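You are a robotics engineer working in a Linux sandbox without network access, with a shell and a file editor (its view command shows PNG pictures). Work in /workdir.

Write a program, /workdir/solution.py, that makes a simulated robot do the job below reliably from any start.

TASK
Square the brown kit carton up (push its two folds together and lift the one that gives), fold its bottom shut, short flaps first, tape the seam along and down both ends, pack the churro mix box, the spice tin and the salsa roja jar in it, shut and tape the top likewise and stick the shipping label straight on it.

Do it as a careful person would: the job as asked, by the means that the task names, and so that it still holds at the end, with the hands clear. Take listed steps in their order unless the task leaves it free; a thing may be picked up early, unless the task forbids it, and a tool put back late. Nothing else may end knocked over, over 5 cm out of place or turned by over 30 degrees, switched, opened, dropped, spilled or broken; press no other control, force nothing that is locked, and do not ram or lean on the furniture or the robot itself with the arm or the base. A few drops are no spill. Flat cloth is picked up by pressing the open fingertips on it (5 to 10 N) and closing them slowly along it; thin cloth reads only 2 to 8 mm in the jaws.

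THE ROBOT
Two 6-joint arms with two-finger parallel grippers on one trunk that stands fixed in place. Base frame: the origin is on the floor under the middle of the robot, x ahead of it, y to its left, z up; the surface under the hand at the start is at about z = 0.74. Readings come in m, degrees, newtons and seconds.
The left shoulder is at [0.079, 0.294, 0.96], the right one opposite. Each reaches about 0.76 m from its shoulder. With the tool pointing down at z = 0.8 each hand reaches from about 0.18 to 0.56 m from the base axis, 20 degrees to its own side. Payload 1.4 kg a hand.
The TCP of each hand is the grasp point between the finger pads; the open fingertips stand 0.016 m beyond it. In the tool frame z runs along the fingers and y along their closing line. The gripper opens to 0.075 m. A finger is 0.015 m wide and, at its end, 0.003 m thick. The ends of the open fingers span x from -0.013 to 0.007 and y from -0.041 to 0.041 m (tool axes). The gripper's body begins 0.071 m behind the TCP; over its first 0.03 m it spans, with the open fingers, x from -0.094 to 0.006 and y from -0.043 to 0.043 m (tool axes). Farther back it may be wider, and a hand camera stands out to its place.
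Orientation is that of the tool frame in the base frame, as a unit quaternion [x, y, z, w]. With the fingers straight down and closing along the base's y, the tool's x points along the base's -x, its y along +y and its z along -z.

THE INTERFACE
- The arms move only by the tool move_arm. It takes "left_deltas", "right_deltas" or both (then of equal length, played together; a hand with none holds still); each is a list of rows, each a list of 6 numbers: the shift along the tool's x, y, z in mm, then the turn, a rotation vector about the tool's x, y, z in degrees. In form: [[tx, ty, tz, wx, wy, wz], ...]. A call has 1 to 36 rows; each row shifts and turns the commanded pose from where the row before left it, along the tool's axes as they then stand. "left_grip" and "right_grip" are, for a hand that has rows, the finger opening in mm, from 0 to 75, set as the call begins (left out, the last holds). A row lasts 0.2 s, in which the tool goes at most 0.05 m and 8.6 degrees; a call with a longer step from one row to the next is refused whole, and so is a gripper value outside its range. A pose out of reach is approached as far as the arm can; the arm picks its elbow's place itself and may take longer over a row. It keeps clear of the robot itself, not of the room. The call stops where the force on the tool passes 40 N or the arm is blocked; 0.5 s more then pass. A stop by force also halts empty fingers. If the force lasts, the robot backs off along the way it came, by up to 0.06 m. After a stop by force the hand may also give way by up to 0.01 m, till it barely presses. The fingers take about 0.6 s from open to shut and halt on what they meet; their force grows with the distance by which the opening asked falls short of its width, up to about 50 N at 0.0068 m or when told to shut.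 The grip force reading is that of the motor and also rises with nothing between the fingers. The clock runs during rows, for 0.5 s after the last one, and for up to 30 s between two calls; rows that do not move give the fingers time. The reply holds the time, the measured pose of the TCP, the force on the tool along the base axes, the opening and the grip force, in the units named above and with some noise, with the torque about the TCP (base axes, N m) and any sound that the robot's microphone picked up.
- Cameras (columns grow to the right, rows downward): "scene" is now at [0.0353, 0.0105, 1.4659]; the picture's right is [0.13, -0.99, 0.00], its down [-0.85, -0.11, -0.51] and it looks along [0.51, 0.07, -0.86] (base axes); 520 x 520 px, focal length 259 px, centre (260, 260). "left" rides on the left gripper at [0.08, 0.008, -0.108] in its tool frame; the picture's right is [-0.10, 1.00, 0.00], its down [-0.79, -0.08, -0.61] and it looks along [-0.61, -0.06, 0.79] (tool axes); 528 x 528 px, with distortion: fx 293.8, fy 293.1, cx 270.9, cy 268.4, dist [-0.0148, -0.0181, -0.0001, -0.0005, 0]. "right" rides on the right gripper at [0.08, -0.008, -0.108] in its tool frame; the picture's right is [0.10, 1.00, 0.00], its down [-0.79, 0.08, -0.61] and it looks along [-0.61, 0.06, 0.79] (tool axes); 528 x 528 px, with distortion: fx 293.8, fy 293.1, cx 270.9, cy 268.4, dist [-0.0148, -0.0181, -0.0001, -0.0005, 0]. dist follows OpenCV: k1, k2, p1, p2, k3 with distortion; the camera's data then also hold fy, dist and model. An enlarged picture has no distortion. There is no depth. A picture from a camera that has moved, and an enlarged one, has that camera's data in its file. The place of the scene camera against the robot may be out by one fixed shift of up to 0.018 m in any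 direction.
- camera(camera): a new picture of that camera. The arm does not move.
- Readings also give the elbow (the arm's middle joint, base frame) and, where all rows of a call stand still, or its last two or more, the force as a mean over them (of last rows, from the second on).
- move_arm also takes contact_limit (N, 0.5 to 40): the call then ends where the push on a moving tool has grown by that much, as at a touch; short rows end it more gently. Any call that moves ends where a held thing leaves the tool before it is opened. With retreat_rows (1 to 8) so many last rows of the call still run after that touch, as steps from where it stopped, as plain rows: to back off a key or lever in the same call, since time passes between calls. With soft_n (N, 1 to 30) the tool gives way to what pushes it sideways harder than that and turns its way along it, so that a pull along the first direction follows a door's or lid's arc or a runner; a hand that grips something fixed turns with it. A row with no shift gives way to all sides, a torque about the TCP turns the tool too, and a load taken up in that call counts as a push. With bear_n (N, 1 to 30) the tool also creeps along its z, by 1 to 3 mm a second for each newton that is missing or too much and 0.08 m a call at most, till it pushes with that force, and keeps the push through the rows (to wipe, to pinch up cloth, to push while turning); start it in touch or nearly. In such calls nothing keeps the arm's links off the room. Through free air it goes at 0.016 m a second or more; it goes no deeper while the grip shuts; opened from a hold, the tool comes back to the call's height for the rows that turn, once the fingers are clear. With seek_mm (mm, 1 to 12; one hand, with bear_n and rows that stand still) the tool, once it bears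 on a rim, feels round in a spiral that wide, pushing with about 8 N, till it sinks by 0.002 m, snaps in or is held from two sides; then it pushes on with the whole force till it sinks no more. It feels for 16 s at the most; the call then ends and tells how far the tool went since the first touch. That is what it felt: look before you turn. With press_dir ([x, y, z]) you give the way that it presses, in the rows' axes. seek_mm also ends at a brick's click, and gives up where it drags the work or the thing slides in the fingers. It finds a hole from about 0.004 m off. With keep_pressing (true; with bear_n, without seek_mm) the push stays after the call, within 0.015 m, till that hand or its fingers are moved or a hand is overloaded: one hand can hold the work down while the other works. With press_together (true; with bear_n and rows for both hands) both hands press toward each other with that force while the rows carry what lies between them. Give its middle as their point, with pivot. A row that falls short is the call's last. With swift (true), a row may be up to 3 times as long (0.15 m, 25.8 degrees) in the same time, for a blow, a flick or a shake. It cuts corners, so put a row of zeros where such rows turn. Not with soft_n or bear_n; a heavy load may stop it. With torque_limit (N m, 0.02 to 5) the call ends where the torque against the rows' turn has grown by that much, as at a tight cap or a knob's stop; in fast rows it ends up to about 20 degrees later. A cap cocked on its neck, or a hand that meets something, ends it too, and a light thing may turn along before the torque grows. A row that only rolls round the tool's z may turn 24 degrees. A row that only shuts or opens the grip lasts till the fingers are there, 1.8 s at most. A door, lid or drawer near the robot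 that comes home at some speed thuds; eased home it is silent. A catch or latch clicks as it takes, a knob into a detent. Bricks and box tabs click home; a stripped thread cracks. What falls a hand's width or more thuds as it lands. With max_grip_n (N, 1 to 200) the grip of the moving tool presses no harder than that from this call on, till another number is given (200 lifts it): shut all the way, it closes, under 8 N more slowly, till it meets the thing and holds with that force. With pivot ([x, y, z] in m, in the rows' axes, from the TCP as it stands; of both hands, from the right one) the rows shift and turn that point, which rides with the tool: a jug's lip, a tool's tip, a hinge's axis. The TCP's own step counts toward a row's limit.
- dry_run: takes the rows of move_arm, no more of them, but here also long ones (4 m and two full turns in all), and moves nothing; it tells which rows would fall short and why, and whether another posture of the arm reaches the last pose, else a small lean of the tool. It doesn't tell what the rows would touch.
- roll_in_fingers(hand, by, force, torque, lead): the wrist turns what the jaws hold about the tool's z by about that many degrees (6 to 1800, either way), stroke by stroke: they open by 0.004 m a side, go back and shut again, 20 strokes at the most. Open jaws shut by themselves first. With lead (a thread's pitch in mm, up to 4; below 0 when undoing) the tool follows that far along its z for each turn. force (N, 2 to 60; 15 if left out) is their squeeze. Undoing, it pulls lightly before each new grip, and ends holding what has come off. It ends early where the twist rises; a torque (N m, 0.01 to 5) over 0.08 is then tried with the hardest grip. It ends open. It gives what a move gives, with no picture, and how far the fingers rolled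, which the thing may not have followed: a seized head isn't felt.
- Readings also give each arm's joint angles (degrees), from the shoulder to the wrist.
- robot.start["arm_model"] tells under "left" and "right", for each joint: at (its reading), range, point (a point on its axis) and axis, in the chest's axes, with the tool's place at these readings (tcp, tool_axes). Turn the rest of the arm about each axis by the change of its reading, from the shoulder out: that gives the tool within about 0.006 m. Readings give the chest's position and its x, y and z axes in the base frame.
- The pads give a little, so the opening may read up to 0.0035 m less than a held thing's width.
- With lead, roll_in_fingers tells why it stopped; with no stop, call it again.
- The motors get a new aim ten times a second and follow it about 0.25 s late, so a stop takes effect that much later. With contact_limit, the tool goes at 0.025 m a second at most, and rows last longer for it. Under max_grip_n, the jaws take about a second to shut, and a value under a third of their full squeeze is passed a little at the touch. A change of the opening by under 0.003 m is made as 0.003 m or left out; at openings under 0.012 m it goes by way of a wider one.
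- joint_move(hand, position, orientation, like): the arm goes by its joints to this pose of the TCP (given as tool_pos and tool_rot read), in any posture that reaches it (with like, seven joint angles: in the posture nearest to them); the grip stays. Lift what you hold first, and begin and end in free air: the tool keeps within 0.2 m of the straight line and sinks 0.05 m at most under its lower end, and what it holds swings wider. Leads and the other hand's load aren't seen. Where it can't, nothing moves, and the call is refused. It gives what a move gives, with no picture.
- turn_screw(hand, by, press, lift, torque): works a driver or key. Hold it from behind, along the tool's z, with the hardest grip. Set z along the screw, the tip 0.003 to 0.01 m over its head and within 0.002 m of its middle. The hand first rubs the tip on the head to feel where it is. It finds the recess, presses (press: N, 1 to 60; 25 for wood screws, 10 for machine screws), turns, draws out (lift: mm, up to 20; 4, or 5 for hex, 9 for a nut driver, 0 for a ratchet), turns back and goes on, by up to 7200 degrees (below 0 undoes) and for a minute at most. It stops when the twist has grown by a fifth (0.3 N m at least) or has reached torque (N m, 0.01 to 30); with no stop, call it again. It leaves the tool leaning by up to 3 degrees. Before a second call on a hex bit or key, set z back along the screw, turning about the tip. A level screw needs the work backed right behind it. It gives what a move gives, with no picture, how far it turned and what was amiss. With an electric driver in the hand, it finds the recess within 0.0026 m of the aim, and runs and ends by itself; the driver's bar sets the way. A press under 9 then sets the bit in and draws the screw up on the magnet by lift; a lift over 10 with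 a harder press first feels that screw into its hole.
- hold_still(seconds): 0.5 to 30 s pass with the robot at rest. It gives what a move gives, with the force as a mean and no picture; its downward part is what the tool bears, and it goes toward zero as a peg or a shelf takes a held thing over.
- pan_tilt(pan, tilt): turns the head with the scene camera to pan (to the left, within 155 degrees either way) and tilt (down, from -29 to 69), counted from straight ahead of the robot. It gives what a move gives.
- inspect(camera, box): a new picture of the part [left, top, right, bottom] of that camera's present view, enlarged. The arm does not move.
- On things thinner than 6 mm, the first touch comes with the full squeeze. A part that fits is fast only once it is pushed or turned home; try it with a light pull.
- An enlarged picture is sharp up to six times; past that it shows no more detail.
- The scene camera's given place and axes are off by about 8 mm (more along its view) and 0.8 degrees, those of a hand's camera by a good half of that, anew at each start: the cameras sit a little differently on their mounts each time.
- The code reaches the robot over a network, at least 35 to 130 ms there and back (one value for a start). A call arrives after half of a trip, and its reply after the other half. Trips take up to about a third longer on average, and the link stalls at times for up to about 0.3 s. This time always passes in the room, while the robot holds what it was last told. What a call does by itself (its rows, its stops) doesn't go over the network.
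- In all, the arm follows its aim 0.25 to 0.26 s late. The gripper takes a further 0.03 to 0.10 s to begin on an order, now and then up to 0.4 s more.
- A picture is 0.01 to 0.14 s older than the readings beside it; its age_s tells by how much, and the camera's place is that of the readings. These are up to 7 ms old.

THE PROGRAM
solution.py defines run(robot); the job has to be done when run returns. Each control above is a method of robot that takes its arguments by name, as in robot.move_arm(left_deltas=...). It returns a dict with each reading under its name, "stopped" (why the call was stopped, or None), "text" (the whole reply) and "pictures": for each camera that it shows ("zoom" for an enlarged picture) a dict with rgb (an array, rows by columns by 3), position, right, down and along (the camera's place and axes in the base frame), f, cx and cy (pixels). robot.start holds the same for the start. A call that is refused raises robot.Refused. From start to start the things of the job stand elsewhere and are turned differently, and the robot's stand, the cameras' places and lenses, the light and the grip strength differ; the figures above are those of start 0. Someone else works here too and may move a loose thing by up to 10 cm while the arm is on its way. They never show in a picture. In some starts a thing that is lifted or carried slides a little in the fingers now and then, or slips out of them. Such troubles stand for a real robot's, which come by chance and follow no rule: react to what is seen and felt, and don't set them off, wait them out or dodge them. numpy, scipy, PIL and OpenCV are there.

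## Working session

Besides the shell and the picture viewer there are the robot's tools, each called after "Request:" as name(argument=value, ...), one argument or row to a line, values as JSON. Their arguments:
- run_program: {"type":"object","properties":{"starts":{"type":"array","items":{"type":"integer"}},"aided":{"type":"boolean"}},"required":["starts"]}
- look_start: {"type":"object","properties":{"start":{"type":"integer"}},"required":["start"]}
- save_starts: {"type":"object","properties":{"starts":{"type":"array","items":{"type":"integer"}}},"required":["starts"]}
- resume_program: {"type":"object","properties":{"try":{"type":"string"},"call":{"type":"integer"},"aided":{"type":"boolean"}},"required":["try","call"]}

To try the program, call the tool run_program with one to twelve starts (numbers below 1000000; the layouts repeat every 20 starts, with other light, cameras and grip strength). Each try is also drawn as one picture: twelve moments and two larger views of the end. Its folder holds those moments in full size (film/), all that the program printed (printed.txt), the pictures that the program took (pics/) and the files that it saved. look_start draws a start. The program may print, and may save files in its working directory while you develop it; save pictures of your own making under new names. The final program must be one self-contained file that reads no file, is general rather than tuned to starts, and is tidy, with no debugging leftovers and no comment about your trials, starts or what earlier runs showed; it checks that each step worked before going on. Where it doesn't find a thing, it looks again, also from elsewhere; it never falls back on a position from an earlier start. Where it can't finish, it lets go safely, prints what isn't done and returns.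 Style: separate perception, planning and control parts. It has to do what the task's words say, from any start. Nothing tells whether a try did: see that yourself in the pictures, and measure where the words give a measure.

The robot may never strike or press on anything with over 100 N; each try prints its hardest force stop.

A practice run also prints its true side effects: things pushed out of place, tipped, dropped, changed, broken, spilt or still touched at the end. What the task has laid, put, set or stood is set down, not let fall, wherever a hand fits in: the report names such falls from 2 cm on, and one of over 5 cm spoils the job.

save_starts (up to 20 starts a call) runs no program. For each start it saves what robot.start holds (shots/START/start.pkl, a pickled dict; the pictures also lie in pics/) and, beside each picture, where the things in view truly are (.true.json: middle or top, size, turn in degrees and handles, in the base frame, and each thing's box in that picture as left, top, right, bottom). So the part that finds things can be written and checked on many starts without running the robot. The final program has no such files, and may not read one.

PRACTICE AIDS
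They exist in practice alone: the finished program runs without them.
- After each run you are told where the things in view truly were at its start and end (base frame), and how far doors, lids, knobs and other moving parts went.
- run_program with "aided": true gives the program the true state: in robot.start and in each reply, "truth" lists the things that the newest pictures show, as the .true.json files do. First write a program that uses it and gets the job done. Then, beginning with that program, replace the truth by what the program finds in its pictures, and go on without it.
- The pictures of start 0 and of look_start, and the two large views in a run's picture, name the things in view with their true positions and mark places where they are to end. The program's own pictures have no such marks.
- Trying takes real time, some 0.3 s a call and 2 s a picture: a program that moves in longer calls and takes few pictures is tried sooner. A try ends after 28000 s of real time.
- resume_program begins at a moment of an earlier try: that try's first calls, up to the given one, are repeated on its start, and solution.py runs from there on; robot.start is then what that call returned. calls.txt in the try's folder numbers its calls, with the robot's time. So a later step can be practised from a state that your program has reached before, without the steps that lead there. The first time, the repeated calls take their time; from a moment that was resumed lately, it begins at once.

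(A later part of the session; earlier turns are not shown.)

```bash
cd /workdir && cat src/00_geometry.py src/10_arm.py src/20_things.py src/50_room.py
```

```text
"""Sets up, packs, tapes and labels the kit carton with two arms.

Lengths are in metres, angles in degrees, poses are 4 x 4 matrices in the base frame.
"""
import heapq
import itertools

import cv2
import numpy as np
from scipy.optimize import least_squares
from scipy.spatial.transform import Rotation

# ======================================================================================
# Geometry
# ======================================================================================

X, Y, Z = np.eye(3)
CORNERS = np.array(list(itertools.product((-1., 1.), repeat=3)))


class Failure(Exception):
    """A step could not be planned or did not work."""


def unit(v):
    v = np.asarray(v, float)
    return v / np.linalg.norm(v, axis=-1, keepdims=True)


def cos(angle):
    return np.cos(np.radians(angle))


def sin(angle):
    return np.sin(np.radians(angle))


def wrap(angle, period=360):
    return (angle + period / 2) % period - period / 2


def heading(angle):
    return np.array([cos(angle), sin(angle), 0.])


def azimuth(v):
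    return np.degrees(np.arctan2(v[1], v[0]))


def turn(vector):
    """Rotation matrix of a rotation vector."""
    return cv2.Rodrigues(np.radians(np.asarray(vector, float)))[0]


def rot(axis, angle):
    return turn(unit(axis) * angle)


def rotation_vector(R):
    return np.degrees(Rotation.from_matrix(R).as_rotvec())


def frame(z, x):
    """Axes with the given z, and x as near to the given one as can be."""
    z = unit(z)
    x = unit(x - z * (x @ z))
    return np.c_[x, np.cross(z, x), z]


def pose(p, R=np.eye(3)):
    T = np.eye(4)
    T[:3, :3], T[:3, 3] = R, p
    return T


def planar(x, y, yaw, z):
    return pose([x, y, z], rot(Z, yaw))


def inv(T):
    return pose(-T[:3, :3].T @ T[:3, 3], T[:3, :3].T)


def apply(T, points):
    return np.asarray(points, float) @ T[:3, :3].T + T[:3, 3]


def shifted(T, d):
    return pose(T[:3, 3] + d, T[:3, :3])


def backed(T, distance):
    """A tool pose drawn back along its fingers."""
    return shifted(T, -distance * T[:3, 2])


def about(point, axis, angle):
    R = rot(axis, angle)
    return pose(point - R @ point, R)


def placed(R, local, point):
    """The pose with axes R that has its own point `local` at `point`."""
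    return pose(point - R @ local, R)


def between(A, B, t):
    R = A[:3, :3] @ turn(t * rotation_vector(A[:3, :3].T @ B[:3, :3]))
    return pose(A[:3, 3] * (1 - t) + B[:3, 3] * t, R)


def gap(A, B):
    """Distance and angle between two poses."""
    return np.linalg.norm(A[:3, 3] - B[:3, 3]), np.linalg.norm(rotation_vector(A[:3, :3].T @ B[:3, :3]))


def apply_all(poses, point):
    return poses[..., :3, :3] @ point + poses[..., :3, 3]


# ======================================================================================
# The arms: kinematics and shape
# ======================================================================================

HANDS = LEFT, RIGHT = "left", "right"
SIDE = {LEFT: 1, RIGHT: -1}
OTHER = {LEFT: RIGHT, RIGHT: LEFT}
LIMITS = np.array([[-148, 173], [-88, 118], [2, 175], [-88, 88], [2, 178], [-118, 118.]])
STIFFNESS = np.array([80, 80, 80, 10, 10, 10.])  # of the joints, N m / rad
UPPER_ARM, FOREARM, FOREARM_RISE, WRIST, HAND, HAND_OFFSET = .264, .245, .06, .074, .1663, .044
OPEN = .075


def chain(hand, q):
    """Tool pose, joint places and joint axes for joint angles of shape (..., 6)."""
    s = SIDE[hand]
    q1, q2, q3, q4, q5, q6 = np.moveaxis(np.radians(q), -1, 0)[..., None]
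    out = np.cos(q1) * X - s * np.sin(q1) * Y
    across = np.cos(q1) * Y + s * np.sin(q1) * X
    base = np.array([.06, .3 * s, .96]) + 0 * out
    shoulder = base + .02 * out
    elbow = shoulder + UPPER_ARM * (np.sin(q2) * out + np.cos(q2) * Z)
    c, d = np.sin(q2 + q3), -np.cos(q2 + q3)
    cuff = elbow + FOREARM * (c * out - d * Z) + FOREARM_RISE * (d * out + c * Z)
    c, d = np.sin(q2 + q3 + q4), -np.cos(q2 + q3 + q4)
    ahead, under = c * out - d * Z, -d * out - c * Z
    wrist = cuff + WRIST * ahead
    z = ahead * np.sin(q5) - s * across * np.cos(q5)
    x = under * np.cos(q6) - s * np.cross(z, under) * np.sin(q6)
    T = np.zeros(out.shape[:-1] + (4, 4))
    T[..., :3, :] = np.stack([x, np.cross(z, x), z, wrist + HAND * z + HAND_OFFSET * x], -1)
    T[..., 3, 3] = 1
    places = np.stack([base, shoulder, elbow, cuff, wrist, wrist], -2)
    axes = np.stack([-s * Z + 0 * out, across, across, across, -s * under, -s * z], -2)
    return T, places, axes


def forward(hand, q):
    return chain(hand, q)[0]


def inverse(hand, T):
    """Joint angles for tool poses (..., 4, 4) and their margin to the limits (negative: out of reach)."""
    s = SIDE[hand]
    T = np.asarray(T)
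    x, z = T[..., :3, 0], T[..., :3, 2]
    w = T[..., :3, 3] - HAND * z - HAND_OFFSET * x - [.06, .3 * s, .96]
    out = unit(w * [1, 1, 0])
    across = np.cross(Z, out)
    pitch = np.arctan2(-z[..., 2], (z * out).sum(-1))
    pitch = np.where(pitch < -1.75, pitch + 2 * np.pi, pitch)
    r = (w * out).sum(-1) - .02 - WRIST * np.cos(pitch)
    h = w[..., 2] + WRIST * np.sin(pitch)
    a, b, d = UPPER_ARM, np.hypot(FOREARM, FOREARM_RISE), np.hypot(r, h)
    bend = np.arccos(np.clip((d * d - a * a - b * b) / (2 * a * b), -1, 1))
    q2 = np.arctan2(r, h) - np.arctan2(b * np.sin(bend), a + b * np.cos(bend))
    q3 = bend + np.arctan2(FOREARM_RISE, FOREARM)
    under = -np.sin(pitch)[..., None] * out - np.cos(pitch)[..., None] * Z
    q = np.degrees(np.stack([
        -s * np.arctan2(out[..., 1], out[..., 0]), q2, q3, pitch - q2 - q3 + np.pi / 2,
        np.pi / 2 + s * np.arcsin(np.clip((z * across).sum(-1), -1, 1)),
        -s * np.arctan2((x * np.cross(z, under)).sum(-1), (x * under).sum(-1))], -1))
    margin = np.minimum(q - LIMITS[:, 0], LIMITS[:, 1] - q).min(-1)
    return q, np.minimum(margin, np.degrees(bend) - 12 - 1000 * np.maximum(d - a - b, 0))


def jacobian(hand, q, local):
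    """How a point of the tool moves with the joints (3 x 6, per radian)."""
    T, places, axes = chain(hand, q)
    return np.cross(axes, apply(T, local) - places).T


def give(hand, q, local, force):
    """The angles by which the soft joints yield when a point of the tool exerts a force."""
    return np.degrees(jacobian(hand, q, local).T @ force / STIFFNESS)


def compliance(hand, q, local):
    """How far a point of the tool gives way to a force (3 x 3, m / N)."""
    J = jacobian(hand, q, local)
    return J / STIFFNESS @ J.T


def fingertip(width=0., finger=0):
    """The end of one finger (1 or -1), or the middle between both (0), in the tool frame."""
    return np.array([-.002, finger * (width / 2 + .0015), .016])


def finger_edges(width):
    """Points along the edges of both fingers, in the tool frame."""
    return np.array([(x, f * (width / 2 + y), .016 - back) for back in np.arange(0, .066, .002) for f in (-1, 1)
                     for x in (.005, -.008 - 1.3 * back) for y in (0, .003 + .3 * back)])


def hand_balls(width):
    """The hand as balls (x, y, z, radius) in the tool frame."""
    slices = [(.013, .003, (.002, -.005)), (.002, .005, (0, -.01, -.021)),
              (-.012, .007, (-.002, -.014, -.026, -.037)), (-.028, .0105, (-.005, -.022, -.039, -.055)),
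              (-.048, .015, (-.01, -.033, -.056, -.079))]
    balls = [(x, f * (width / 2 + r - .001), z, r) for z, r, xs in slices for x in xs for f in (-1, 1)]
    balls += [(x, y, -.085, .021) for x in (-.075, -.044, -.013) for y in (-.024, .024)]
    balls += [(-.044, 0, z, .035) for z in (-.12, -.145, -.17)]
    return np.array(balls + [(.08, 0, -.115, .019)] + [(x, 0, -.12, .011) for x in (.01, .031, .052)])


def arm_balls(hand, q, tool_balls):
    """Middles (..., n, 3) and radii (n) of the balls of an arm and of what rides on its tool."""
    T, places, axes = chain(hand, q)
    riding = np.einsum("...ij,nj->...ni", T[..., :3, :3], tool_balls[:, :3]) + T[..., None, :3, 3]
    links = [(1, t) for t in (0, .25, .5, .75)] + [(2, t) for t in (0, .2, .4, .6, .8)] + [(3, 0), (3, .5)]
    fixed = np.stack([places[..., k, :] * (1 - t) + places[..., k + 1, :] * t for k, t in links], -2)
    motor = np.stack([places[..., 4, :] + SIDE[hand] * out * axes[..., 4, :] for out in (.04, .072)], -2)
    return np.concatenate([riding, fixed, motor], -2), np.r_[tool_balls[:, 3], [.05] * 9, .042, .04, .038, .038]


# ======================================================================================
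# The things of the job
# ======================================================================================

TABLE = .74

# Carton frame: origin in the middle, x along the seam, y toward the top flaps, z toward the back wall.
LENGTH, BREADTH, BOARD, FLAP = .22, .15, .0037, .075
LONG_HINGE, SHORT_HINGE = .0507, .047
END = LENGTH / 2 + BOARD
FLANK = BREADTH / 2 + BOARD
LID = LONG_HINGE + BOARD
WALLS = "front", "right", "back", "left"


def carton_panels(corner=90., folds=None):
    """Outer faces (n, 4, 3) of the four walls, then the flaps; folds maps (end, wall) to a flap's angle."""
    slant = BREADTH / 2 * np.array([cos(corner), 0, sin(corner)])
    posts = [-LENGTH / 2 * X - slant, LENGTH / 2 * X - slant, LENGTH / 2 * X + slant, -LENGTH / 2 * X + slant]
    walls, flaps = [], []
    for k, wall in enumerate(WALLS):
        along = unit(posts[(k + 1) % 4] - posts[k])
        out = np.cross(Y, along)
        a, b = posts[k], posts[(k + 1) % 4]
        hinge = (SHORT_HINGE if k % 2 else LONG_HINGE) * Y
        walls.append(np.array([a - hinge, b - hinge, b + hinge, a + hinge]) + BOARD * out)
        a, b = a + .0035 * along, b - .0035 * along
        for end in (-1, 1):
            angle = (folds or {}).get((end, wall), 0)
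            reach = FLAP * (end * Y * cos(angle) - out * sin(angle))
            face = BOARD * (out * cos(angle) + end * Y * sin(angle))
            flaps.append(np.array([a, b, b + reach, a + reach]) + end * hinge + face)
    return np.array(walls + flaps)


FLAT = 2.  # the corner angle of the carton as it is delivered
LYING, ON_FLAPS, ON_BOTTOM = "lying", "on its open flaps", "on its shut bottom"
SHORT, LONG = ("left", "right"), ("front", "back")


class Carton:
    """The carton on the table. Lying, its place is that of its front wall; standing, end 1 is whichever is up.

    short and long are the angles of the flaps at end 1, base is that of all flaps at the other end.
    """

    def __init__(self, place, stance=LYING, corner=90., short=0., long=0., base=0.):
        self.place, self.stance, self.corner = np.array(place, float), stance, corner
        self.short, self.long = np.broadcast_to(short, 2), np.broadcast_to(long, 2)
        self.base = 90. if stance == ON_BOTTOM else base
        self.loose = self.base < 45 and self.long.min() < 45
        self.ground = planar(*place, TABLE)  # x along the seam, to the robot's right
        if stance == LYING:
            self.T = self.ground @ pose(BOARD * Z + BREADTH / 2 * np.array([cos(corner), 0, sin(corner)]))
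        else:
            self.T = self.ground @ pose((LID if stance == ON_BOTTOM else LONG_HINGE + FLAP) * Z, rot(X, 90))
        self.lid = planar(*place, self.T[2, 3] + LONG_HINGE)

    def but(self, **changes):
        state = {name: getattr(self, name) for name in ("place", "stance", "corner", "short", "long", "base")}
        return Carton(**{**state, **changes})

    def faces(self):
        folds = {(1, wall): angle for wall, angle in zip(SHORT + LONG, (*self.short, *self.long))}
        folds.update({(-1, wall): self.base for wall in WALLS})
        return apply(self.T, carton_panels(self.corner, folds))

    def off(self, place):
        """How far it is from a place; a degree counts as two millimetres."""
        return np.linalg.norm((self.place - place) * [1, 1, .002])


def block(size, middle=(0, 0, 0)):
    """The faces of a box."""
    faces = [(0, 1, 3, 2), (4, 5, 7, 6), (0, 1, 5, 4), (2, 3, 7, 6), (0, 2, 6, 4), (1, 3, 7, 5)]
    return (CORNERS * size / 2 + middle)[np.array(faces)]


def drum(radius, height, middle=(0, 0, 0), sides=16):
    """An upright cylinder made of rectangles."""
    rim = np.array([radius * heading(360 * k / sides) for k in range(sides)]) + middle
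    a, b, up = rim, np.roll(rim, -1, 0), height / 2 * Z
    lid = np.stack([a, b, np.roll(a, sides // 2, 0), np.roll(b, sides // 2, 0)], 1)[:sides // 2] + up
    return np.concatenate([np.stack([a - up, b - up, b + up, a + up], 1), lid])


BOX, TIN, JAR, GUN, LABEL, LEAFLET = "churro mix box", "spice tin", "salsa roja jar", "tape gun", "label", "leaflet"
GOODS = {BOX: np.array([.105, .052, .038]), TIN: np.array([.08, .05, .032]), JAR: np.array([.054, .054, .041])}

# Gun frame: origin in the middle of the handle, x toward the roller, y toward the roll's side.
ROLLER, ROLLER_RADIUS = np.array([.235, -.035, 0]), .012
ROLL, ROLL_RADIUS = np.array([.132, .026, 0]), .055
HUB, HUB_RADIUS = ROLL + .025 * Z, .036  # the red disc in the roll

# Label frame: y along the long side; the end at -y overhangs the feeder.
LABEL_SIZE = np.array([.076, .114, 0])
FEEDER_SIZE, FEEDER_MIDDLE = np.array([.12, .118, .075]), np.array([0, .026, -.0375])

LEAFLET_SIZE, LEAFLET_LEAN = (.42, .3), 15

# What each thing looks like (faces in its own frame), and the height of that frame when it rests.
SHAPES = {
    BOX: (block(GOODS[BOX] - .0015), TABLE + .019),
    TIN: (block(GOODS[TIN] - [.002, .002, .005]), TABLE + .016),
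    JAR: (drum(.0265, .037, .001 * Z), TABLE + .0205),
    GUN: (np.concatenate([block(np.array([.128, .021, .03]), .007 * X), drum(ROLL_RADIUS, .046, ROLL)]), TABLE + .029),
    LABEL: (block(LABEL_SIZE)[4:5], TABLE + .075),
}


def resting(name, x, y, yaw):
    return planar(x, y, yaw, SHAPES[name][1])


def place_of(T):
    return np.array([T[0, 3], T[1, 3], azimuth(T[:3, 0])])


def gripped_width(name):
    return (.022 if name == GUN else GOODS[name][1]) - .001


# ======================================================================================
# Planning: clearance and routes
# ======================================================================================

NO_BALLS = np.zeros((0, 4))
PEDESTAL = [(pose([0, 0, .9]), np.array([.06, .06, .6])), (pose([.03, .01, 1.5]), np.array([.09, .12, .09]))]


class Aim:
    """A tool pose, with the force that a point of the tool is to exert there."""

    def __init__(self, T, force=(0, 0, 0), at=fingertip()):
        self.T, self.force, self.at = T, np.array(force, float), at

    def toward(self, other, t):
        return Aim(between(self.T, other.T, t), self.force * (1 - t) + other.force * t, other.at)


def solid(T, size, middle=(0, 0, 0)):
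    """An obstacle: a pose and half sizes."""
    return T @ pose(middle), np.asarray(size) / 2


def sheets(faces):
    """Obstacles for boards with these faces."""
    solids = []
    for a, b, c, d in faces:
        axes = frame(np.cross(b - a, d - a), b - a)
        solids.append(solid(pose((a + c) / 2, axes), [np.linalg.norm(b - a), np.linalg.norm(d - a), BOARD]))
    return solids


UNKNOWN = [solid(pose([.7, -.1, TABLE]), [1.1, 2.2, .16]), solid(pose([.9, -.2, TABLE]), [.5, 1., .62])]


def leaflet_solids(place):
    foot = planar(*place, TABLE) @ pose([0, 0, 0], rot(X, -LEAFLET_LEAN))
    return [solid(foot, [LEAFLET_SIZE[0], .06, LEAFLET_SIZE[1]], [0, .03, LEAFLET_SIZE[1] / 2])]


def thing_solids(name, T):
    if name == GUN:
        return [solid(T, [.12, .022, .034]), solid(T, [.1, .1, .058], ROLL), solid(T, [.075, .06, .058], [.21, -.02, 0]),
                solid(T, [.07, .05, .01], [.06, .02, -.024])]
    if name == LABEL:
        return [solid(T, LABEL_SIZE + [0, 0, .004])]
    return [solid(T, GOODS[name])]


def thing_balls(name, T):
    """A thing as balls, in the frame in which it has the pose T."""
    if name == GUN:
        balls = [(x, 0, 0, .017) for x in (-.045, -.015, .015, .045)]
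        balls += [(*(ROLL + .03 * heading(a)), .028) for a in range(0, 360, 45)]
        balls += [(*(p + z * Z), .012) for p in (ROLLER, (.215, -.01, 0), (.195, -.02, 0)) for z in (-.017, 0, .017)]
    else:
        size = LABEL_SIZE + .004 if name == LABEL else GOODS[name]
        radius = size.min() / 2
        balls = [(*((size / 2 - radius) * [x, y, 0]), radius) for x in (-1, 0, 1) for y in (-1, 0, 1)]
    balls = np.array(balls)
    return np.c_[apply(T, balls[:, :3]), balls[:, 3]]


def clearance(middles, radii, solids):
    """The least distance between balls (..., n, 3) and obstacles."""
    least = np.full(middles.shape[:-2], 1.)
    for T, half in solids:
        over = np.abs((middles - T[:3, 3]) @ T[:3, :3]) - half
        distance = np.sqrt((np.maximum(over, 0) ** 2).sum(-1)) + np.minimum(over.max(-1), 0)
        least = np.minimum(least, (distance - radii).min(-1))
    return least


def apart(first, second):
    """The least distance between two sets of balls."""
    (a, a_radii), (b, b_radii) = first, second
    square = (a * a).sum(-1)[..., :, None] + (b * b).sum(-1)[..., None, :] - 2 * a @ np.swapaxes(b, -1, -2)
    return (np.sqrt(np.maximum(square, 0)) - a_radii[:, None] - b_radii).min((-1, -2))


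class Room:
    """The obstacles by name."""

    def __init__(self):
        self.solids = {"table": [solid(pose([.7, -.1, TABLE - .058]), [1.1, 2.2, .1])], "robot": PEDESTAL}

    def without(self, *names):
        return [s for name, solids in self.solids.items() if name not in names for s in solids]


def ease(hand, poses, balls, solids):
    """For tool poses (..., 4, 4): the joints' margin and the clearance of the arm."""
    q, margin = inverse(hand, poses)
    clear = np.full(margin.shape, -1.)
    if (margin > 0).any():
        clear[margin > 0] = clearance(*arm_balls(hand, q[margin > 0], balls), solids)
    return margin, clear


def merit(hand, strokes, balls, solids, enough=.02):
    """For strokes (n, steps, 4, 4): positive where all steps are in reach and clear, 1 where they amply are."""
    strokes = np.asarray(strokes)
    result = np.minimum((inverse(hand, strokes)[1].min(-1) - 3) / 12, 1)
    for part in np.array_split(np.flatnonzero(result > 0), 1 + len(result) * strokes.shape[1] // 2000):
        if len(part):
            result[part] = np.minimum(result[part], ease(hand, strokes[part], balls, solids)[1].min(-1) / enough)
    return result


def joint_line(hand, a, b, step=.02):
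    """Joint angles from a to b, so close that no part of the arm jumps farther than the step."""
    travel = np.radians(np.abs(b - a)) @ [.5, .5, .4, .28, .22, .14]
    return np.linspace(a, b, 2 + int(travel / step))


def find_route(hand, start, goal, balls, solids, other):
    """Joint waypoints from start to goal that keep clear of the obstacles and of the other arm's balls."""
    def room(q):
        own = arm_balls(hand, q, balls)
        return np.minimum(clearance(*own, solids), apart(own, other) - .01)

    ends = np.array([start, goal])
    end_room, end_tools = room(ends), forward(hand, ends)

    def passable(q):
        away = np.linalg.norm(forward(hand, q)[:, None, :3, 3] - end_tools[:, :3, 3], axis=-1)
        return room(q) >= np.minimum((end_room - .003 + .15 * away).min(1), .025)

    if passable(joint_line(hand, start, goal)).all():
        return [start, goal]
    random = np.random.default_rng(0)
    near = [shifted(backed(T, back), up * Z) for T in end_tools for back in (0, .05, .1) for up in (0, .05, .11, .2)]
    q, margin = inverse(hand, np.array(near))
    nodes = np.vstack([ends, q[margin > 1], rest_angles(hand)])
    blocked = set()
    for count in (30, 80, 150):
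        mixes = start + (goal - start) * random.uniform(-.1, 1.1, (count, 6)) + random.normal(0, 1, (count, 6)) * [15, 20, 20, 25, 20, 20]
        mixes = np.clip(mixes, LIMITS[:, 0] + 3, LIMITS[:, 1] - 3)
        mixes = mixes[np.abs(inverse(hand, forward(hand, mixes))[0] - mixes).max(1) < .1]
        nodes = np.vstack([nodes, mixes[passable(mixes)]])
        cost = np.linalg.norm((nodes[:, None] - nodes) * [1.5, 1.5, 1.2, .8, .7, .5], axis=-1) + 15
        queue, done = [(cost[0, 1], 0., [0])], set()
        for _ in range(400):
            if not queue:
                break
            _, length, path = heapq.heappop(queue)
            last, leg = path[-1], tuple(path[-2:])
            if last in done or leg in blocked:
                continue
            if len(leg) == 2 and not passable(joint_line(hand, *nodes[list(leg)])).all():
                blocked.add(leg)
                continue
            if last == 1:
                return list(nodes[path])
            done.add(last)
            for k in set(range(len(nodes))) - done:
                heapq.heappush(queue, (length + cost[last, k] + cost[k, 1] * (k != 1), length + cost[last, k], path + [k]))
    raise Failure(f"no clear way for the {hand} arm")


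def rest_pose(hand):
    """Where a hand waits, out of the way and of the cameras' sight."""
    out = heading(55 * SIDE[hand])
    return pose([.06, .3 * SIDE[hand], 1.03] + .27 * out, frame(-Z + .15 * out, -out))


def rest_angles(hand):
    return inverse(hand, rest_pose(hand))[0]
```

```bash
cd /workdir && cat src/80_job.py src/90_run.py
```

```text
# ======================================================================================
# Control: the steps of the job
# ======================================================================================

def in_step(steps):
    """From a list of aims for both hands to a list for each hand."""
    return {hand: [step[hand] for step in steps] for hand in HANDS}


def effort(goals, start, turning=1 / 300):
    """A cost for carrying a thing from its start to each goal."""
    turns = wrap(np.degrees(np.arctan2(goals[:, 1, 0], goals[:, 0, 0])) - azimuth(start[:3, 0]))
    return 2 * np.linalg.norm(goals[:, :3, 3] - start[:3, 3], axis=1) + turning * np.abs(turns)


class Job(Bench):
    def __init__(self, robot):
        super().__init__(robot)
        self.places = None
        self.creased = False  # whether the upper short flaps stay level

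    def fixtures(self):
        return self.room.without("carton", GUN, *GOODS)

    # ---- making room ----

    def parking(self, name, swept):
        """Places for one of the goods outside the swept part; best are those that will do until it is packed."""
        start, packing = self.poses[name], Carton(self.places.packing, ON_BOTTOM)
        goals = free_places(name, start[:2, 3], self.table, self.room.without(name, "table"), swept)
        costs = effort(goals, start) - 4 * goals[:, 1, 3] + 2 * (self.places.late.room(name, goals) < .012)
        best = np.argsort(costs)[:400]
        goals, costs = goals[best], costs[best]
        if len(goals):
            solids = self.room.without(name, "carton") + sheets(packing.faces())
            picks = packing_picks(name, goals, *plan_packing_grasps(packing, name, []), solids).max((1, 2))
            costs = costs - np.clip(picks, -.5, 1.2)
        return goals, costs

    def clear(self, swept):
        """Moves the goods out of the swept part of the table, in whichever order works."""
        failure = None
        for name in 2 * sorted(set(GOODS) - set(self.packed), key=lambda name: -self.poses[name][1, 3]):
            if swept.room(name, self.poses[name]) < .004:
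                try:
                    plan_transfer(name, self.poses[name], *self.parking(name, swept), self.room.without(name))
                except Failure as error:
                    failure = error
                    continue
                self.carry(name, lambda: self.parking(name, swept))
        if any(swept.room(name, self.poses[name]) < -.012 for name in set(GOODS) - set(self.packed)):
            raise failure or Failure("the goods are in the way")

    def stage_gun(self, swept):
        """Lays the gun clear of the swept part, so that it can be taken with the grasp for taping."""
        def solids():
            return self.room.without(GUN) + sheets(Carton(self.places.taping, ON_FLAPS).faces())

        def choose():
            goals = free_places(GUN, self.poses[GUN][:2, 3], self.table, solids()[1:], swept, .3)
            goals = goals[handling(RIGHT, goals, TAPING_GRASP[None], solids())[:, 0] > .5]
            return goals, effort(goals, self.poses[GUN], 1 / 200)

        if handling(RIGHT, self.poses[GUN][None], TAPING_GRASP[None], solids())[0, 0] < .15 or swept.room(GUN, self.poses[GUN]) < 0:
            self.carry(GUN, choose, [RIGHT])

    def return_gun(self):
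        home = self.homes[GUN]
        shifts = np.array(list(itertools.product((-.015, 0, .015), (-.015, 0, .015), (-10, 0, 10))))
        goals = np.array([resting(GUN, *(place_of(home) + shift)) for shift in shifts])
        for _ in range(3):
            if gap(self.poses[GUN] @ pose(ROLL), home @ pose(ROLL))[0] < .035 and np.less(gap(self.poses[GUN], home), (.035, 18)).all():
                return
            self.carry(GUN, lambda: (goals, np.abs(shifts) @ [15, 15, .03]), [RIGHT])
        raise Failure("the tape gun is not back in its place")

    # ---- squaring ----

    def slide_flat(self, goal):
        """Draws the flat carton to the goal under the right hand's fingertips."""
        rig = self.rig
        self.rest(LEFT)
        poses = planned(*plan_sliding(self.carton, goal, self.room.without("carton")), "reach the flat carton")
        force = 6 * (.4 * unit(poses[-1][:3, 3] - poses[0][:3, 3]) - Z)
        rig.travel({RIGHT: shifted(poses[0], .03 * Z)}, {RIGHT: OPEN})
        self.expect_carton()
        rig.stroke({RIGHT: [poses[0], Aim(poses[0], -6 * Z), *(Aim(T, force) for T in poses[1:]),
                            poses[-1], shifted(poses[-1], .03 * Z)]}, speed=.08)
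        self.note_carton(goal)
        self.rest(RIGHT)
        self.see_carton()

    def square_up(self):
        """Makes room, brings the flat carton within reach of both hands and squares it."""
        if self.carton.corner > 70:
            return
        if self.places is None or self.carton.off(self.places.flat) > .03 < self.carton.off(self.places.squaring):
            self.places = Places(self.carton.but(corner=FLAT), self.table, self.fixtures())
        places = self.places
        self.clear(places.early)
        self.stage_gun(places.early + places.late)
        for slides in range(4):
            (styles, score), = plan_squaring([self.carton.place], self.table, self.room.without("carton"))
            if score > places.squaring_score - .4 * (1 + slides) and self.carton.off(places.squaring) < .025 + .01 * slides:
                return self.square(styles)
            self.slide_flat(Carton(places.squaring, corner=FLAT))
        raise Failure("the flat carton does not come to its place")

    def break_open(self, styles):
        """Feels for the table beside both folds, pushes these together and lifts the right one."""
        rig, carton = self.rig, self.carton
        floors = dict.fromkeys(HANDS, 0.)

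        def on_floor(*steps):
            return in_step([{hand: Aim(shifted(aim.T, floors[hand] * Z), aim.force, aim.at) for hand, aim in step.items()} for step in steps])

        rig.travel({hand: aim.T for hand, aim in skidding(carton, styles, .02, .04).items()}, {LEFT: 0, RIGHT: SKID})
        self.expect_carton()
        for _ in range(2):
            rig.stroke(on_floor(skidding(carton, styles, .02, 0, 0, 2.5)), speed=.08)
            floors = {hand: np.clip(floors[hand] - rig.lag(hand)[2], -.012, .012) for hand in HANDS}
        steps = [skidding(carton, styles, 0, 0, push, 2.5) for push in (0, 5, 8, 13)]
        for step, up, push in zip(steps[2:], (.04, .05), (8, 13)):
            step[RIGHT] = fold_aim(carton, RIGHT, styles[RIGHT], .257, up, (-push, 0))
        rig.stroke(on_floor(*steps), speed=.04)

    def square(self, styles):
        """Raises the right fold and bends the corners past square until they stay so."""
        rig, carton = self.rig, self.carton
        if carton.corner < 12:
            self.break_open(styles)
        else:
            rig.travel({hand: aim.T for hand, aim in raising(carton, styles, carton.corner, 0, .02).items()}, {LEFT: 0, RIGHT: SKID})
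            rig.stroke(in_step([raising(carton, styles, carton.corner, 0)]), speed=.06)
        rig.stroke(in_step([raising(carton, styles, max(corner, carton.corner), push) for corner, push in ((35, 13), (50, 9))]), speed=.06)
        if np.linalg.norm(np.subtract(*(apply(rig.tool(hand), FOLD_TIPS[hand]) for hand in HANDS))) > .35:
            raise Failure("the carton did not open")
        rig.stroke(in_step([raising(carton, styles, *step) for step in ((70, 5), (90, 3), (112, 3), (130, 3))]), speed=.08)
        rig.pause(5)
        steps = [raising(carton, styles, corner, 0, .018) for corner in (115, 95, 70)]
        self.note_carton(Carton(carton.place))
        rig.stroke(in_step(steps + [{hand: backed(aim.T, .04) for hand, aim in steps[-1].items()}]), speed=.15)
        self.see_carton(*self.other_states())
        if self.carton.corner < 70:
            raise Failure("the carton does not stay square")

    # ---- turning ----

    def turn(self, goal, angle):
        """Takes the carton by its ends, rolls it about its length and sets it down at the goal."""
        rig, start = self.rig, self.carton
        poses, lengthwise, width = planned(*plan_turning(start, goal, angle, self.room.without("carton")), "turn the carton")
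        weight = CARTON_WEIGHT + sum(WEIGHTS[name] for name in self.packed)

        def aims(k, off=0., push=0., lift=0.):
            return {hand: Aim(shifted(poses[hand][k], -SIDE[hand] * off * lengthwise[k]), SIDE[hand] * push * lengthwise[k] + lift * Z)
                    for hand in HANDS}

        rig.travel({hand: aim.T for hand, aim in aims(0, .025).items()}, {LEFT: width, RIGHT: 0})
        self.expect_carton()
        rig.stroke(in_step([aims(0), aims(0, 0, SQUEEZE)]), speed=.06)
        if abs((rig.lag(LEFT) - rig.lag(RIGHT)) @ lengthwise[0]) > .025:
            raise Failure("the hands did not meet the carton's ends")
        rig.stroke(in_step([aims(k, 0, SQUEEZE, weight / 2) for k in range(1, len(lengthwise) - 1)] + [aims(-1, 0, SQUEEZE)]), speed=.1)
        self.note_carton(goal)
        rig.stroke(in_step([aims(-1), aims(-1, .03)]), speed=.08)
        self.see_carton(*[start.but(place=goal.place)] * bool(angle))
        if self.carton.stance != goal.stance:
            raise Failure("the carton did not turn")

    def shift(self, place, within=.02):
        if self.carton.off(place) > within:
            self.turn(self.carton.but(place=place), 0)

    def stand_up(self):
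        """Stands the squared carton on one end at the taping place."""
        if self.carton.stance == LYING:
            self.square_up()
            goal = Carton(self.places.taping, ON_FLAPS)
            self.turn(goal, plan_standing(self.carton, goal, self.room.without("carton")))

    def turn_over(self):
        """Stands the carton on its taped bottom, in two quarter turns."""
        goal = Carton(self.places.packing, ON_BOTTOM)
        if self.carton.stance == ON_FLAPS:
            self.clear(self.places.turning_over_sweep(self.carton, self.fixtures()))
            self.turn(*planned(*plan_turning_over(self.carton, goal, self.room.without("carton")), "turn the carton over"))
        if self.carton.stance == LYING:
            self.turn(goal, 90 if self.carton.base else -90)
        self.shift(goal.place, .035)

    # ---- folding and taping ----

    def fold(self, hand, poses, pushes, force, backing, widths=None, finger=0):
        """Folds a flap from its first touch on with the force that it takes; `backing` aims the other hand against that."""
        rig, before = self.rig, [(poses[0], 0., pushes[0], 0)]
        for k in range(1, len(poses)):
            steps = before + [(poses[k], force, pushes[k], k)]
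            rig.stroke({hand: [Aim(T, f * (push - .15 * Z), fingertip(widths[n], finger) if finger else fingertip()) for T, f, push, n in steps],
                        OTHER[hand]: [backing(-f * push * [1, 1, 0]) for _, f, push, _ in steps]},
                       speed=.1, openings={hand: widths[k]} if finger else None)
            if rig.lag(hand) @ pushes[k] > .028:
                raise Failure("a flap does not give")
            force, before = np.clip(force + .8 * rig.lacking(hand, pushes[k]), 3, 12), []
        return force

    def fold_short_flaps(self):
        """Creases the short flaps one after the other, then bends both past level until they stay level."""
        rig = self.rig
        deepest, seconds = (134, 24) if self.packed else (140, 10)
        poses, pushes = planned(*plan_short_flaps(self.carton.but(short=0), deepest, self.room.without("carton")), "fold the short flaps")
        rig.travel({LEFT: poses[LEFT][0], RIGHT: poses[RIGHT][2]}, dict.fromkeys(HANDS, FOLDING_GAP))
        self.expect_carton()
        self.note_carton(self.carton.but(short=60))
        forces = {RIGHT: self.fold(RIGHT, poses[RIGHT][3:7], pushes[RIGHT][3:7], 4.5, lambda level: Aim(poses[LEFT][1], level))}

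        def holding(level):
            return Aim(poses[RIGHT][6], level + max(.9 * forces[RIGHT] - level @ pushes[RIGHT][6], 0) / pushes[RIGHT][6][2] * Z)

        rig.stroke({LEFT: [poses[LEFT][1], poses[LEFT][2]], RIGHT: [holding(0 * Z)]})
        forces[LEFT] = self.fold(LEFT, poses[LEFT][3:7], pushes[LEFT][3:7], forces[RIGHT], holding)
        forces = np.full(2, np.mean(list(forces.values())))
        for k in (7, 8, 9, 9):
            rig.stroke({hand: [Aim(poses[hand][k], force * pushes[hand][k])] for hand, force in zip(HANDS, forces)}, speed=.1)
            forces = np.clip(forces + [.8 * rig.lacking(hand, pushes[hand][k]) for hand in HANDS], 2, 9)
            forces = np.clip(forces, forces.mean() - .6, forces.mean() + .6)
        rig.pause(seconds)
        self.creased = max(rig.lag(hand) @ pushes[hand][9] for hand in HANDS) < .012
        rig.stroke({hand: [*poses[hand][[8, 7, 6, 4]], shifted(poses[hand][4], .04 * Z)] for hand in HANDS}, speed=.15)
        if not self.creased:
            raise Failure("the short flaps did not go down far enough")
        self.note_carton(self.carton.but(short=90))
        self.see_carton()

    def shut_long_flaps(self):
        """Folds the far long flap, then the near one; the left hand stays on both of them."""
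        rig = self.rig
        (far, far_pushes), grip, (near, near_pushes) = planned(*plan_long_flaps(self.carton, self.room.without("carton")),
                                                                "fold the long flaps")
        rig.travel({LEFT: shifted(grip, .065 * Z), RIGHT: far[0]}, {LEFT: NEAR_FLAP[0, 2], RIGHT: 0})
        self.expect_carton()
        rig.stroke({LEFT: [grip]})
        rig.grip({LEFT: .001}, max_grip_n=200)
        self.creased = False
        force = self.fold(RIGHT, far[1:], far_pushes[1:], 6.5, lambda level: Aim(grip, level - 5 * Z))
        rig.stroke({LEFT: [grip], RIGHT: [Aim(far[-1], -20 * Z)]})
        rig.grip({LEFT: NEAR_FLAP[0, 2]})
        finger = np.sign(near[0][:3, 1] @ -near_pushes[0])
        self.fold(LEFT, near, near_pushes, force, lambda level: Aim(far[-1], .75 * level - 20 * Z), NEAR_FLAP[:, 2], finger)
        rig.stroke({LEFT: [Aim(near[-1], -17 * Z)], RIGHT: [backed(far[-1], .05)]}, speed=.1)
        if rig.lag(LEFT)[2] < -.012:
            raise Failure("the long flaps do not lie flat")
        self.note_carton(self.carton.but(short=90, long=90))

    def take_gun(self):
        for _ in range(3):
            self.stage_gun(Swept(cartons=[self.carton]))
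            try:
                if self.take(RIGHT, GUN, TAPING_GRASP):
                    return
            except Stopped:
                self.rig.loads[RIGHT] = None
            self.find(GUN)
        raise Failure("the tape gun could not be picked up")

    def tape(self):
        """Runs one strip up the right wall, along the seam and down the left wall, and cuts it; true if it took."""
        rig = self.rig
        self.see_carton()
        roller, brink = Roller(rig, self.carton), END + BEND + .012
        rig.travel({RIGHT: roller.aim(-TAIL, FIRST_WALL, .035).T})
        for _ in range(3):
            roller.sight()
            roller.glide((-TAIL, FIRST_WALL, .012))
            if roller.stick(-TAIL, -brink, FIRST_WALL):
                break
            roller.glide((-brink, FIRST_WALL, .02), (-TAIL, FIRST_WALL, .035))
        else:
            raise Failure("the tape did not take on the right wall")
        roller.glide((-brink, FIRST_WALL), (-END - BEND, 110, .008), (-END - BEND / 2, 106, .012), (-END + .016, 100, .012))
        roller.bear(-END + .016, 100, rolling=False)
        roller.bear(-.065, 95)
        roller.bear(-.02, 92)
        self.lift_left()
        ran = [roller.bear(along, elevation) for along, elevation in ((.02, 68), (.06, 40), (END - .014, LAST_WALL))]
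        roller.glide((END - .014, LAST_WALL), (END + BEND / 2, LAST_WALL, .012), (brink, LAST_WALL, .012))
        hold = planned(*plan_taping(self.carton, self.room.without("carton")), "hold the carton against the roller")
        rig.travel({LEFT: shifted(hold, .03 * Z)}, {LEFT: 0})
        rig.stroke({LEFT: [hold, Aim(hold, -16 * Z)]})
        stuck = roller.stick(brink, TAIL, LAST_WALL)
        roller.glide((TAIL, LAST_WALL), (TAIL + .01, LAST_WALL, .008))
        self.lift_left()
        roller.glide((TAIL + .015, 40, .008), (TAIL + .015, 65, .02), (TAIL + .015, 65, .05))
        return any(ran) and stuck

    def lift_left(self):
        hold = self.rig.aims[LEFT].T
        self.rig.stroke({LEFT: [hold, shifted(hold, .04 * Z)]}, speed=.15)
        self.rest(LEFT)

    def seal(self):
        """Folds the upper end shut, short flaps first, and tapes it."""
        self.shift(self.places.taping)
        if not self.creased:
            self.fold_short_flaps()
            self.shift(self.places.taping, .03)
        self.shut_long_flaps()
        self.take_gun()
        taped = self.tape()
        self.put(RIGHT, self.poses[GUN])
        self.see_carton(self.carton.but(long=50))
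        if not taped or self.carton.long.min() < 80:
            raise Failure("the tape does not hold the flaps")

    # ---- packing and labelling ----

    def pick_for_packing(self, name, beside):
        """Picks one of the goods up with a grasp that leaves room in the carton, after laying it handier if need be."""
        grips, rooms = plan_packing_grasps(self.carton, name, beside)

        def handier():
            goals = free_places(name, self.poses[name][:2, 3], self.table, self.room.without(name, "table"), Swept(cartons=[self.carton]))
            goals = goals[np.argsort(effort(goals, self.poses[name]) - 4 * goals[:, 1, 3])[:600]]
            picks = packing_picks(name, goals, grips, rooms, self.room.without(name)).max((1, 2))
            return goals[picks > -9], effort(goals[picks > -9], self.poses[name]) - picks[picks > -9]

        for _ in range(4):
            scores = packing_picks(name, self.poses[name][None], grips, rooms, self.room.without(name))[0]
            side, k = np.unravel_index(scores.argmax(), scores.shape)
            if scores.max() <= -9:
                self.carry(name, handier)
            elif self.take(LEFT, name, symmetries(name)[side] @ grips[k]):
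                self.rig.loads[LEFT].T = self.rig.loads[LEFT].T @ symmetries(name)[side]
                return grips[k]
            else:
                self.find(name)
        raise Failure(f"the {name} could not be picked up")

    def pack(self, name):
        """Sets one of the goods down on the carton's floor."""
        rig = self.rig
        if name in self.packed:
            return
        self.shift(self.places.packing, .04)
        self.rest(RIGHT)
        beside = [s for other, T in self.packed.items() for s in thing_solids(other, self.carton.ground @ T)]
        grip = self.pick_for_packing(name, beside)
        self.see_carton()
        way = plan_packing_way(self.carton, name, grip, beside)
        rig.travel({LEFT: way[-1]})
        self.expect_carton()
        for level, legs in ((5, way[5:4:-1]), (2, way[4:1:-1]), (0, way[1::-1])):
            rig.stroke({LEFT: legs}, speed=.09)
            if rig.lag(LEFT)[2] < -.018:
                rig.stroke({LEFT: way[level + 1:]})
                raise Failure(f"the {name} does not go down into the carton")
        if not rig.holds(LEFT):
            raise Failure(f"the {name} has slipped out of the fingers")
        self.packed[name] = resting_in(name, inv(self.carton.ground) @ rig.tool(LEFT) @ rig.loads[LEFT].T)
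        rig.loads[LEFT] = None
        rig.grip({LEFT: gripped_width(name) + .012}, max_grip_n=200)
        rig.stroke({LEFT: way[1:]}, speed=.15)

    def stick_label(self):
        """Takes the label by its overhang, lays it along the seam and presses it on."""
        rig = self.rig

        def plan(carton):
            return plan_label(self.poses[LABEL], carton, self.room.without(LABEL, "carton"))

        if plan(self.carton)[1] < .35:
            self.shift(max(self.places.labelling, key=lambda place: plan(self.carton.but(place=place))[1]))
        self.rest(RIGHT)
        if not self.confirm(LABEL, [rig.view("scene", apply(self.poses[LABEL], CORNERS * .11))], self.poses[LABEL]):
            self.find(LABEL)
        pinch, held, spot, laying, taps = planned(*plan(self.carton), "stick the label on")
        rig.travel({LEFT: backed(self.poses[LABEL] @ pinch, .045)}, {LEFT: PINCH_GAP})
        pinch = self.poses[LABEL] @ pinch
        rig.settle(LEFT)
        rig.stroke({LEFT: [pinch]}, speed=.08)
        rig.grip({LEFT: 0}, wait=.6)
        del self.room.solids[LABEL]
        rig.stroke({LEFT: [shifted(pinch, .015 * Z), shifted(pinch, .07 * Z)]}, speed=.06)
        rig.loads[LEFT] = Load(LABEL, held)
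        rig.travel({LEFT: laying[0]})
        rig.stroke({LEFT: laying[1:]}, speed=.05)
        rig.loads[LEFT] = None
        rig.travel({RIGHT: shifted(taps[0], .03 * Z)}, {RIGHT: .04})
        rig.stroke({RIGHT: [taps[0], Aim(taps[0], -TAPPING * Z)]}, speed=.08)
        rig.grip({LEFT: .008})
        away = shifted(laying[-1], -.03 * spot[:3, 1])
        rig.stroke({LEFT: [away, shifted(away, .04 * Z)]}, speed=.05)
        self.rest(LEFT)
        for width in (.056, .016):
            rig.stroke({RIGHT: [shifted(rig.aims[RIGHT].T, .012 * Z)]}, openings={RIGHT: width})
            rig.stroke({RIGHT: [aim for T in taps for aim in (shifted(T, .01 * Z), T, Aim(T, -TAPPING * Z), Aim(T, -TAPPING * Z), shifted(T, .01 * Z))]})
            taps = taps[::-1]
        rig.stroke({RIGHT: [shifted(taps[0], .05 * Z)]})

    # ---- the whole job ----

    def other_states(self):
        """What else the carton may look like after a step that went amiss."""
        carton = self.carton
        if carton.stance == LYING and carton.loose:
            return [carton.but(corner=corner) for corner in (FLAT, 25, 45, 65, 90)]
        if carton.stance == LYING:
            return [Carton(carton.place, ON_BOTTOM), Carton(carton.place, ON_FLAPS, short=90, long=90)]
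        return [carton.but(short=short, long=long) for short, long in ((0, 0), (60, 0), (90, 0), (90, 50), (90, 90))]

    def recover(self):
        self.let_go()
        if self.places:
            self.see_carton(*self.other_states())
        for name in sorted(self.lost):
            self.find(name)

    def attempt(self, step, *arguments):
        """Does a step, with a fresh look and a new beginning where it fails."""
        for left in (3, 2, 1, 0):
            try:
                if left < 3:
                    self.recover()
                return step(*arguments)
            except Failure:
                if not left:
                    raise

    def steps(self):
        return [("finding the things", self.survey), ("squaring the carton", self.square_up),
                ("standing it bottom up", self.stand_up), ("shutting and taping its bottom", self.seal),
                ("turning it over", self.turn_over), *((f"packing the {name}", self.pack, name) for name in GOODS),
                ("shutting and taping its top", self.seal), ("sticking the label on", self.stick_label),
                ("putting the tape gun back", self.return_gun)]


def run(robot):
    job = Job(robot)
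    steps = job.steps()
    try:
        while steps:
            job.attempt(*steps[0][1:])
            steps.pop(0)
    except (Failure, robot.Refused) as failure:
        print(f"Stopped because {failure}. Not done:", "; ".join(step[0] for step in steps))
    for ending in (job.let_go, job.return_gun, job.let_go):
        try:
            ending()
        except (Failure, KeyError, robot.Refused) as failure:
            print(f"Could not tidy up: {failure}")
```

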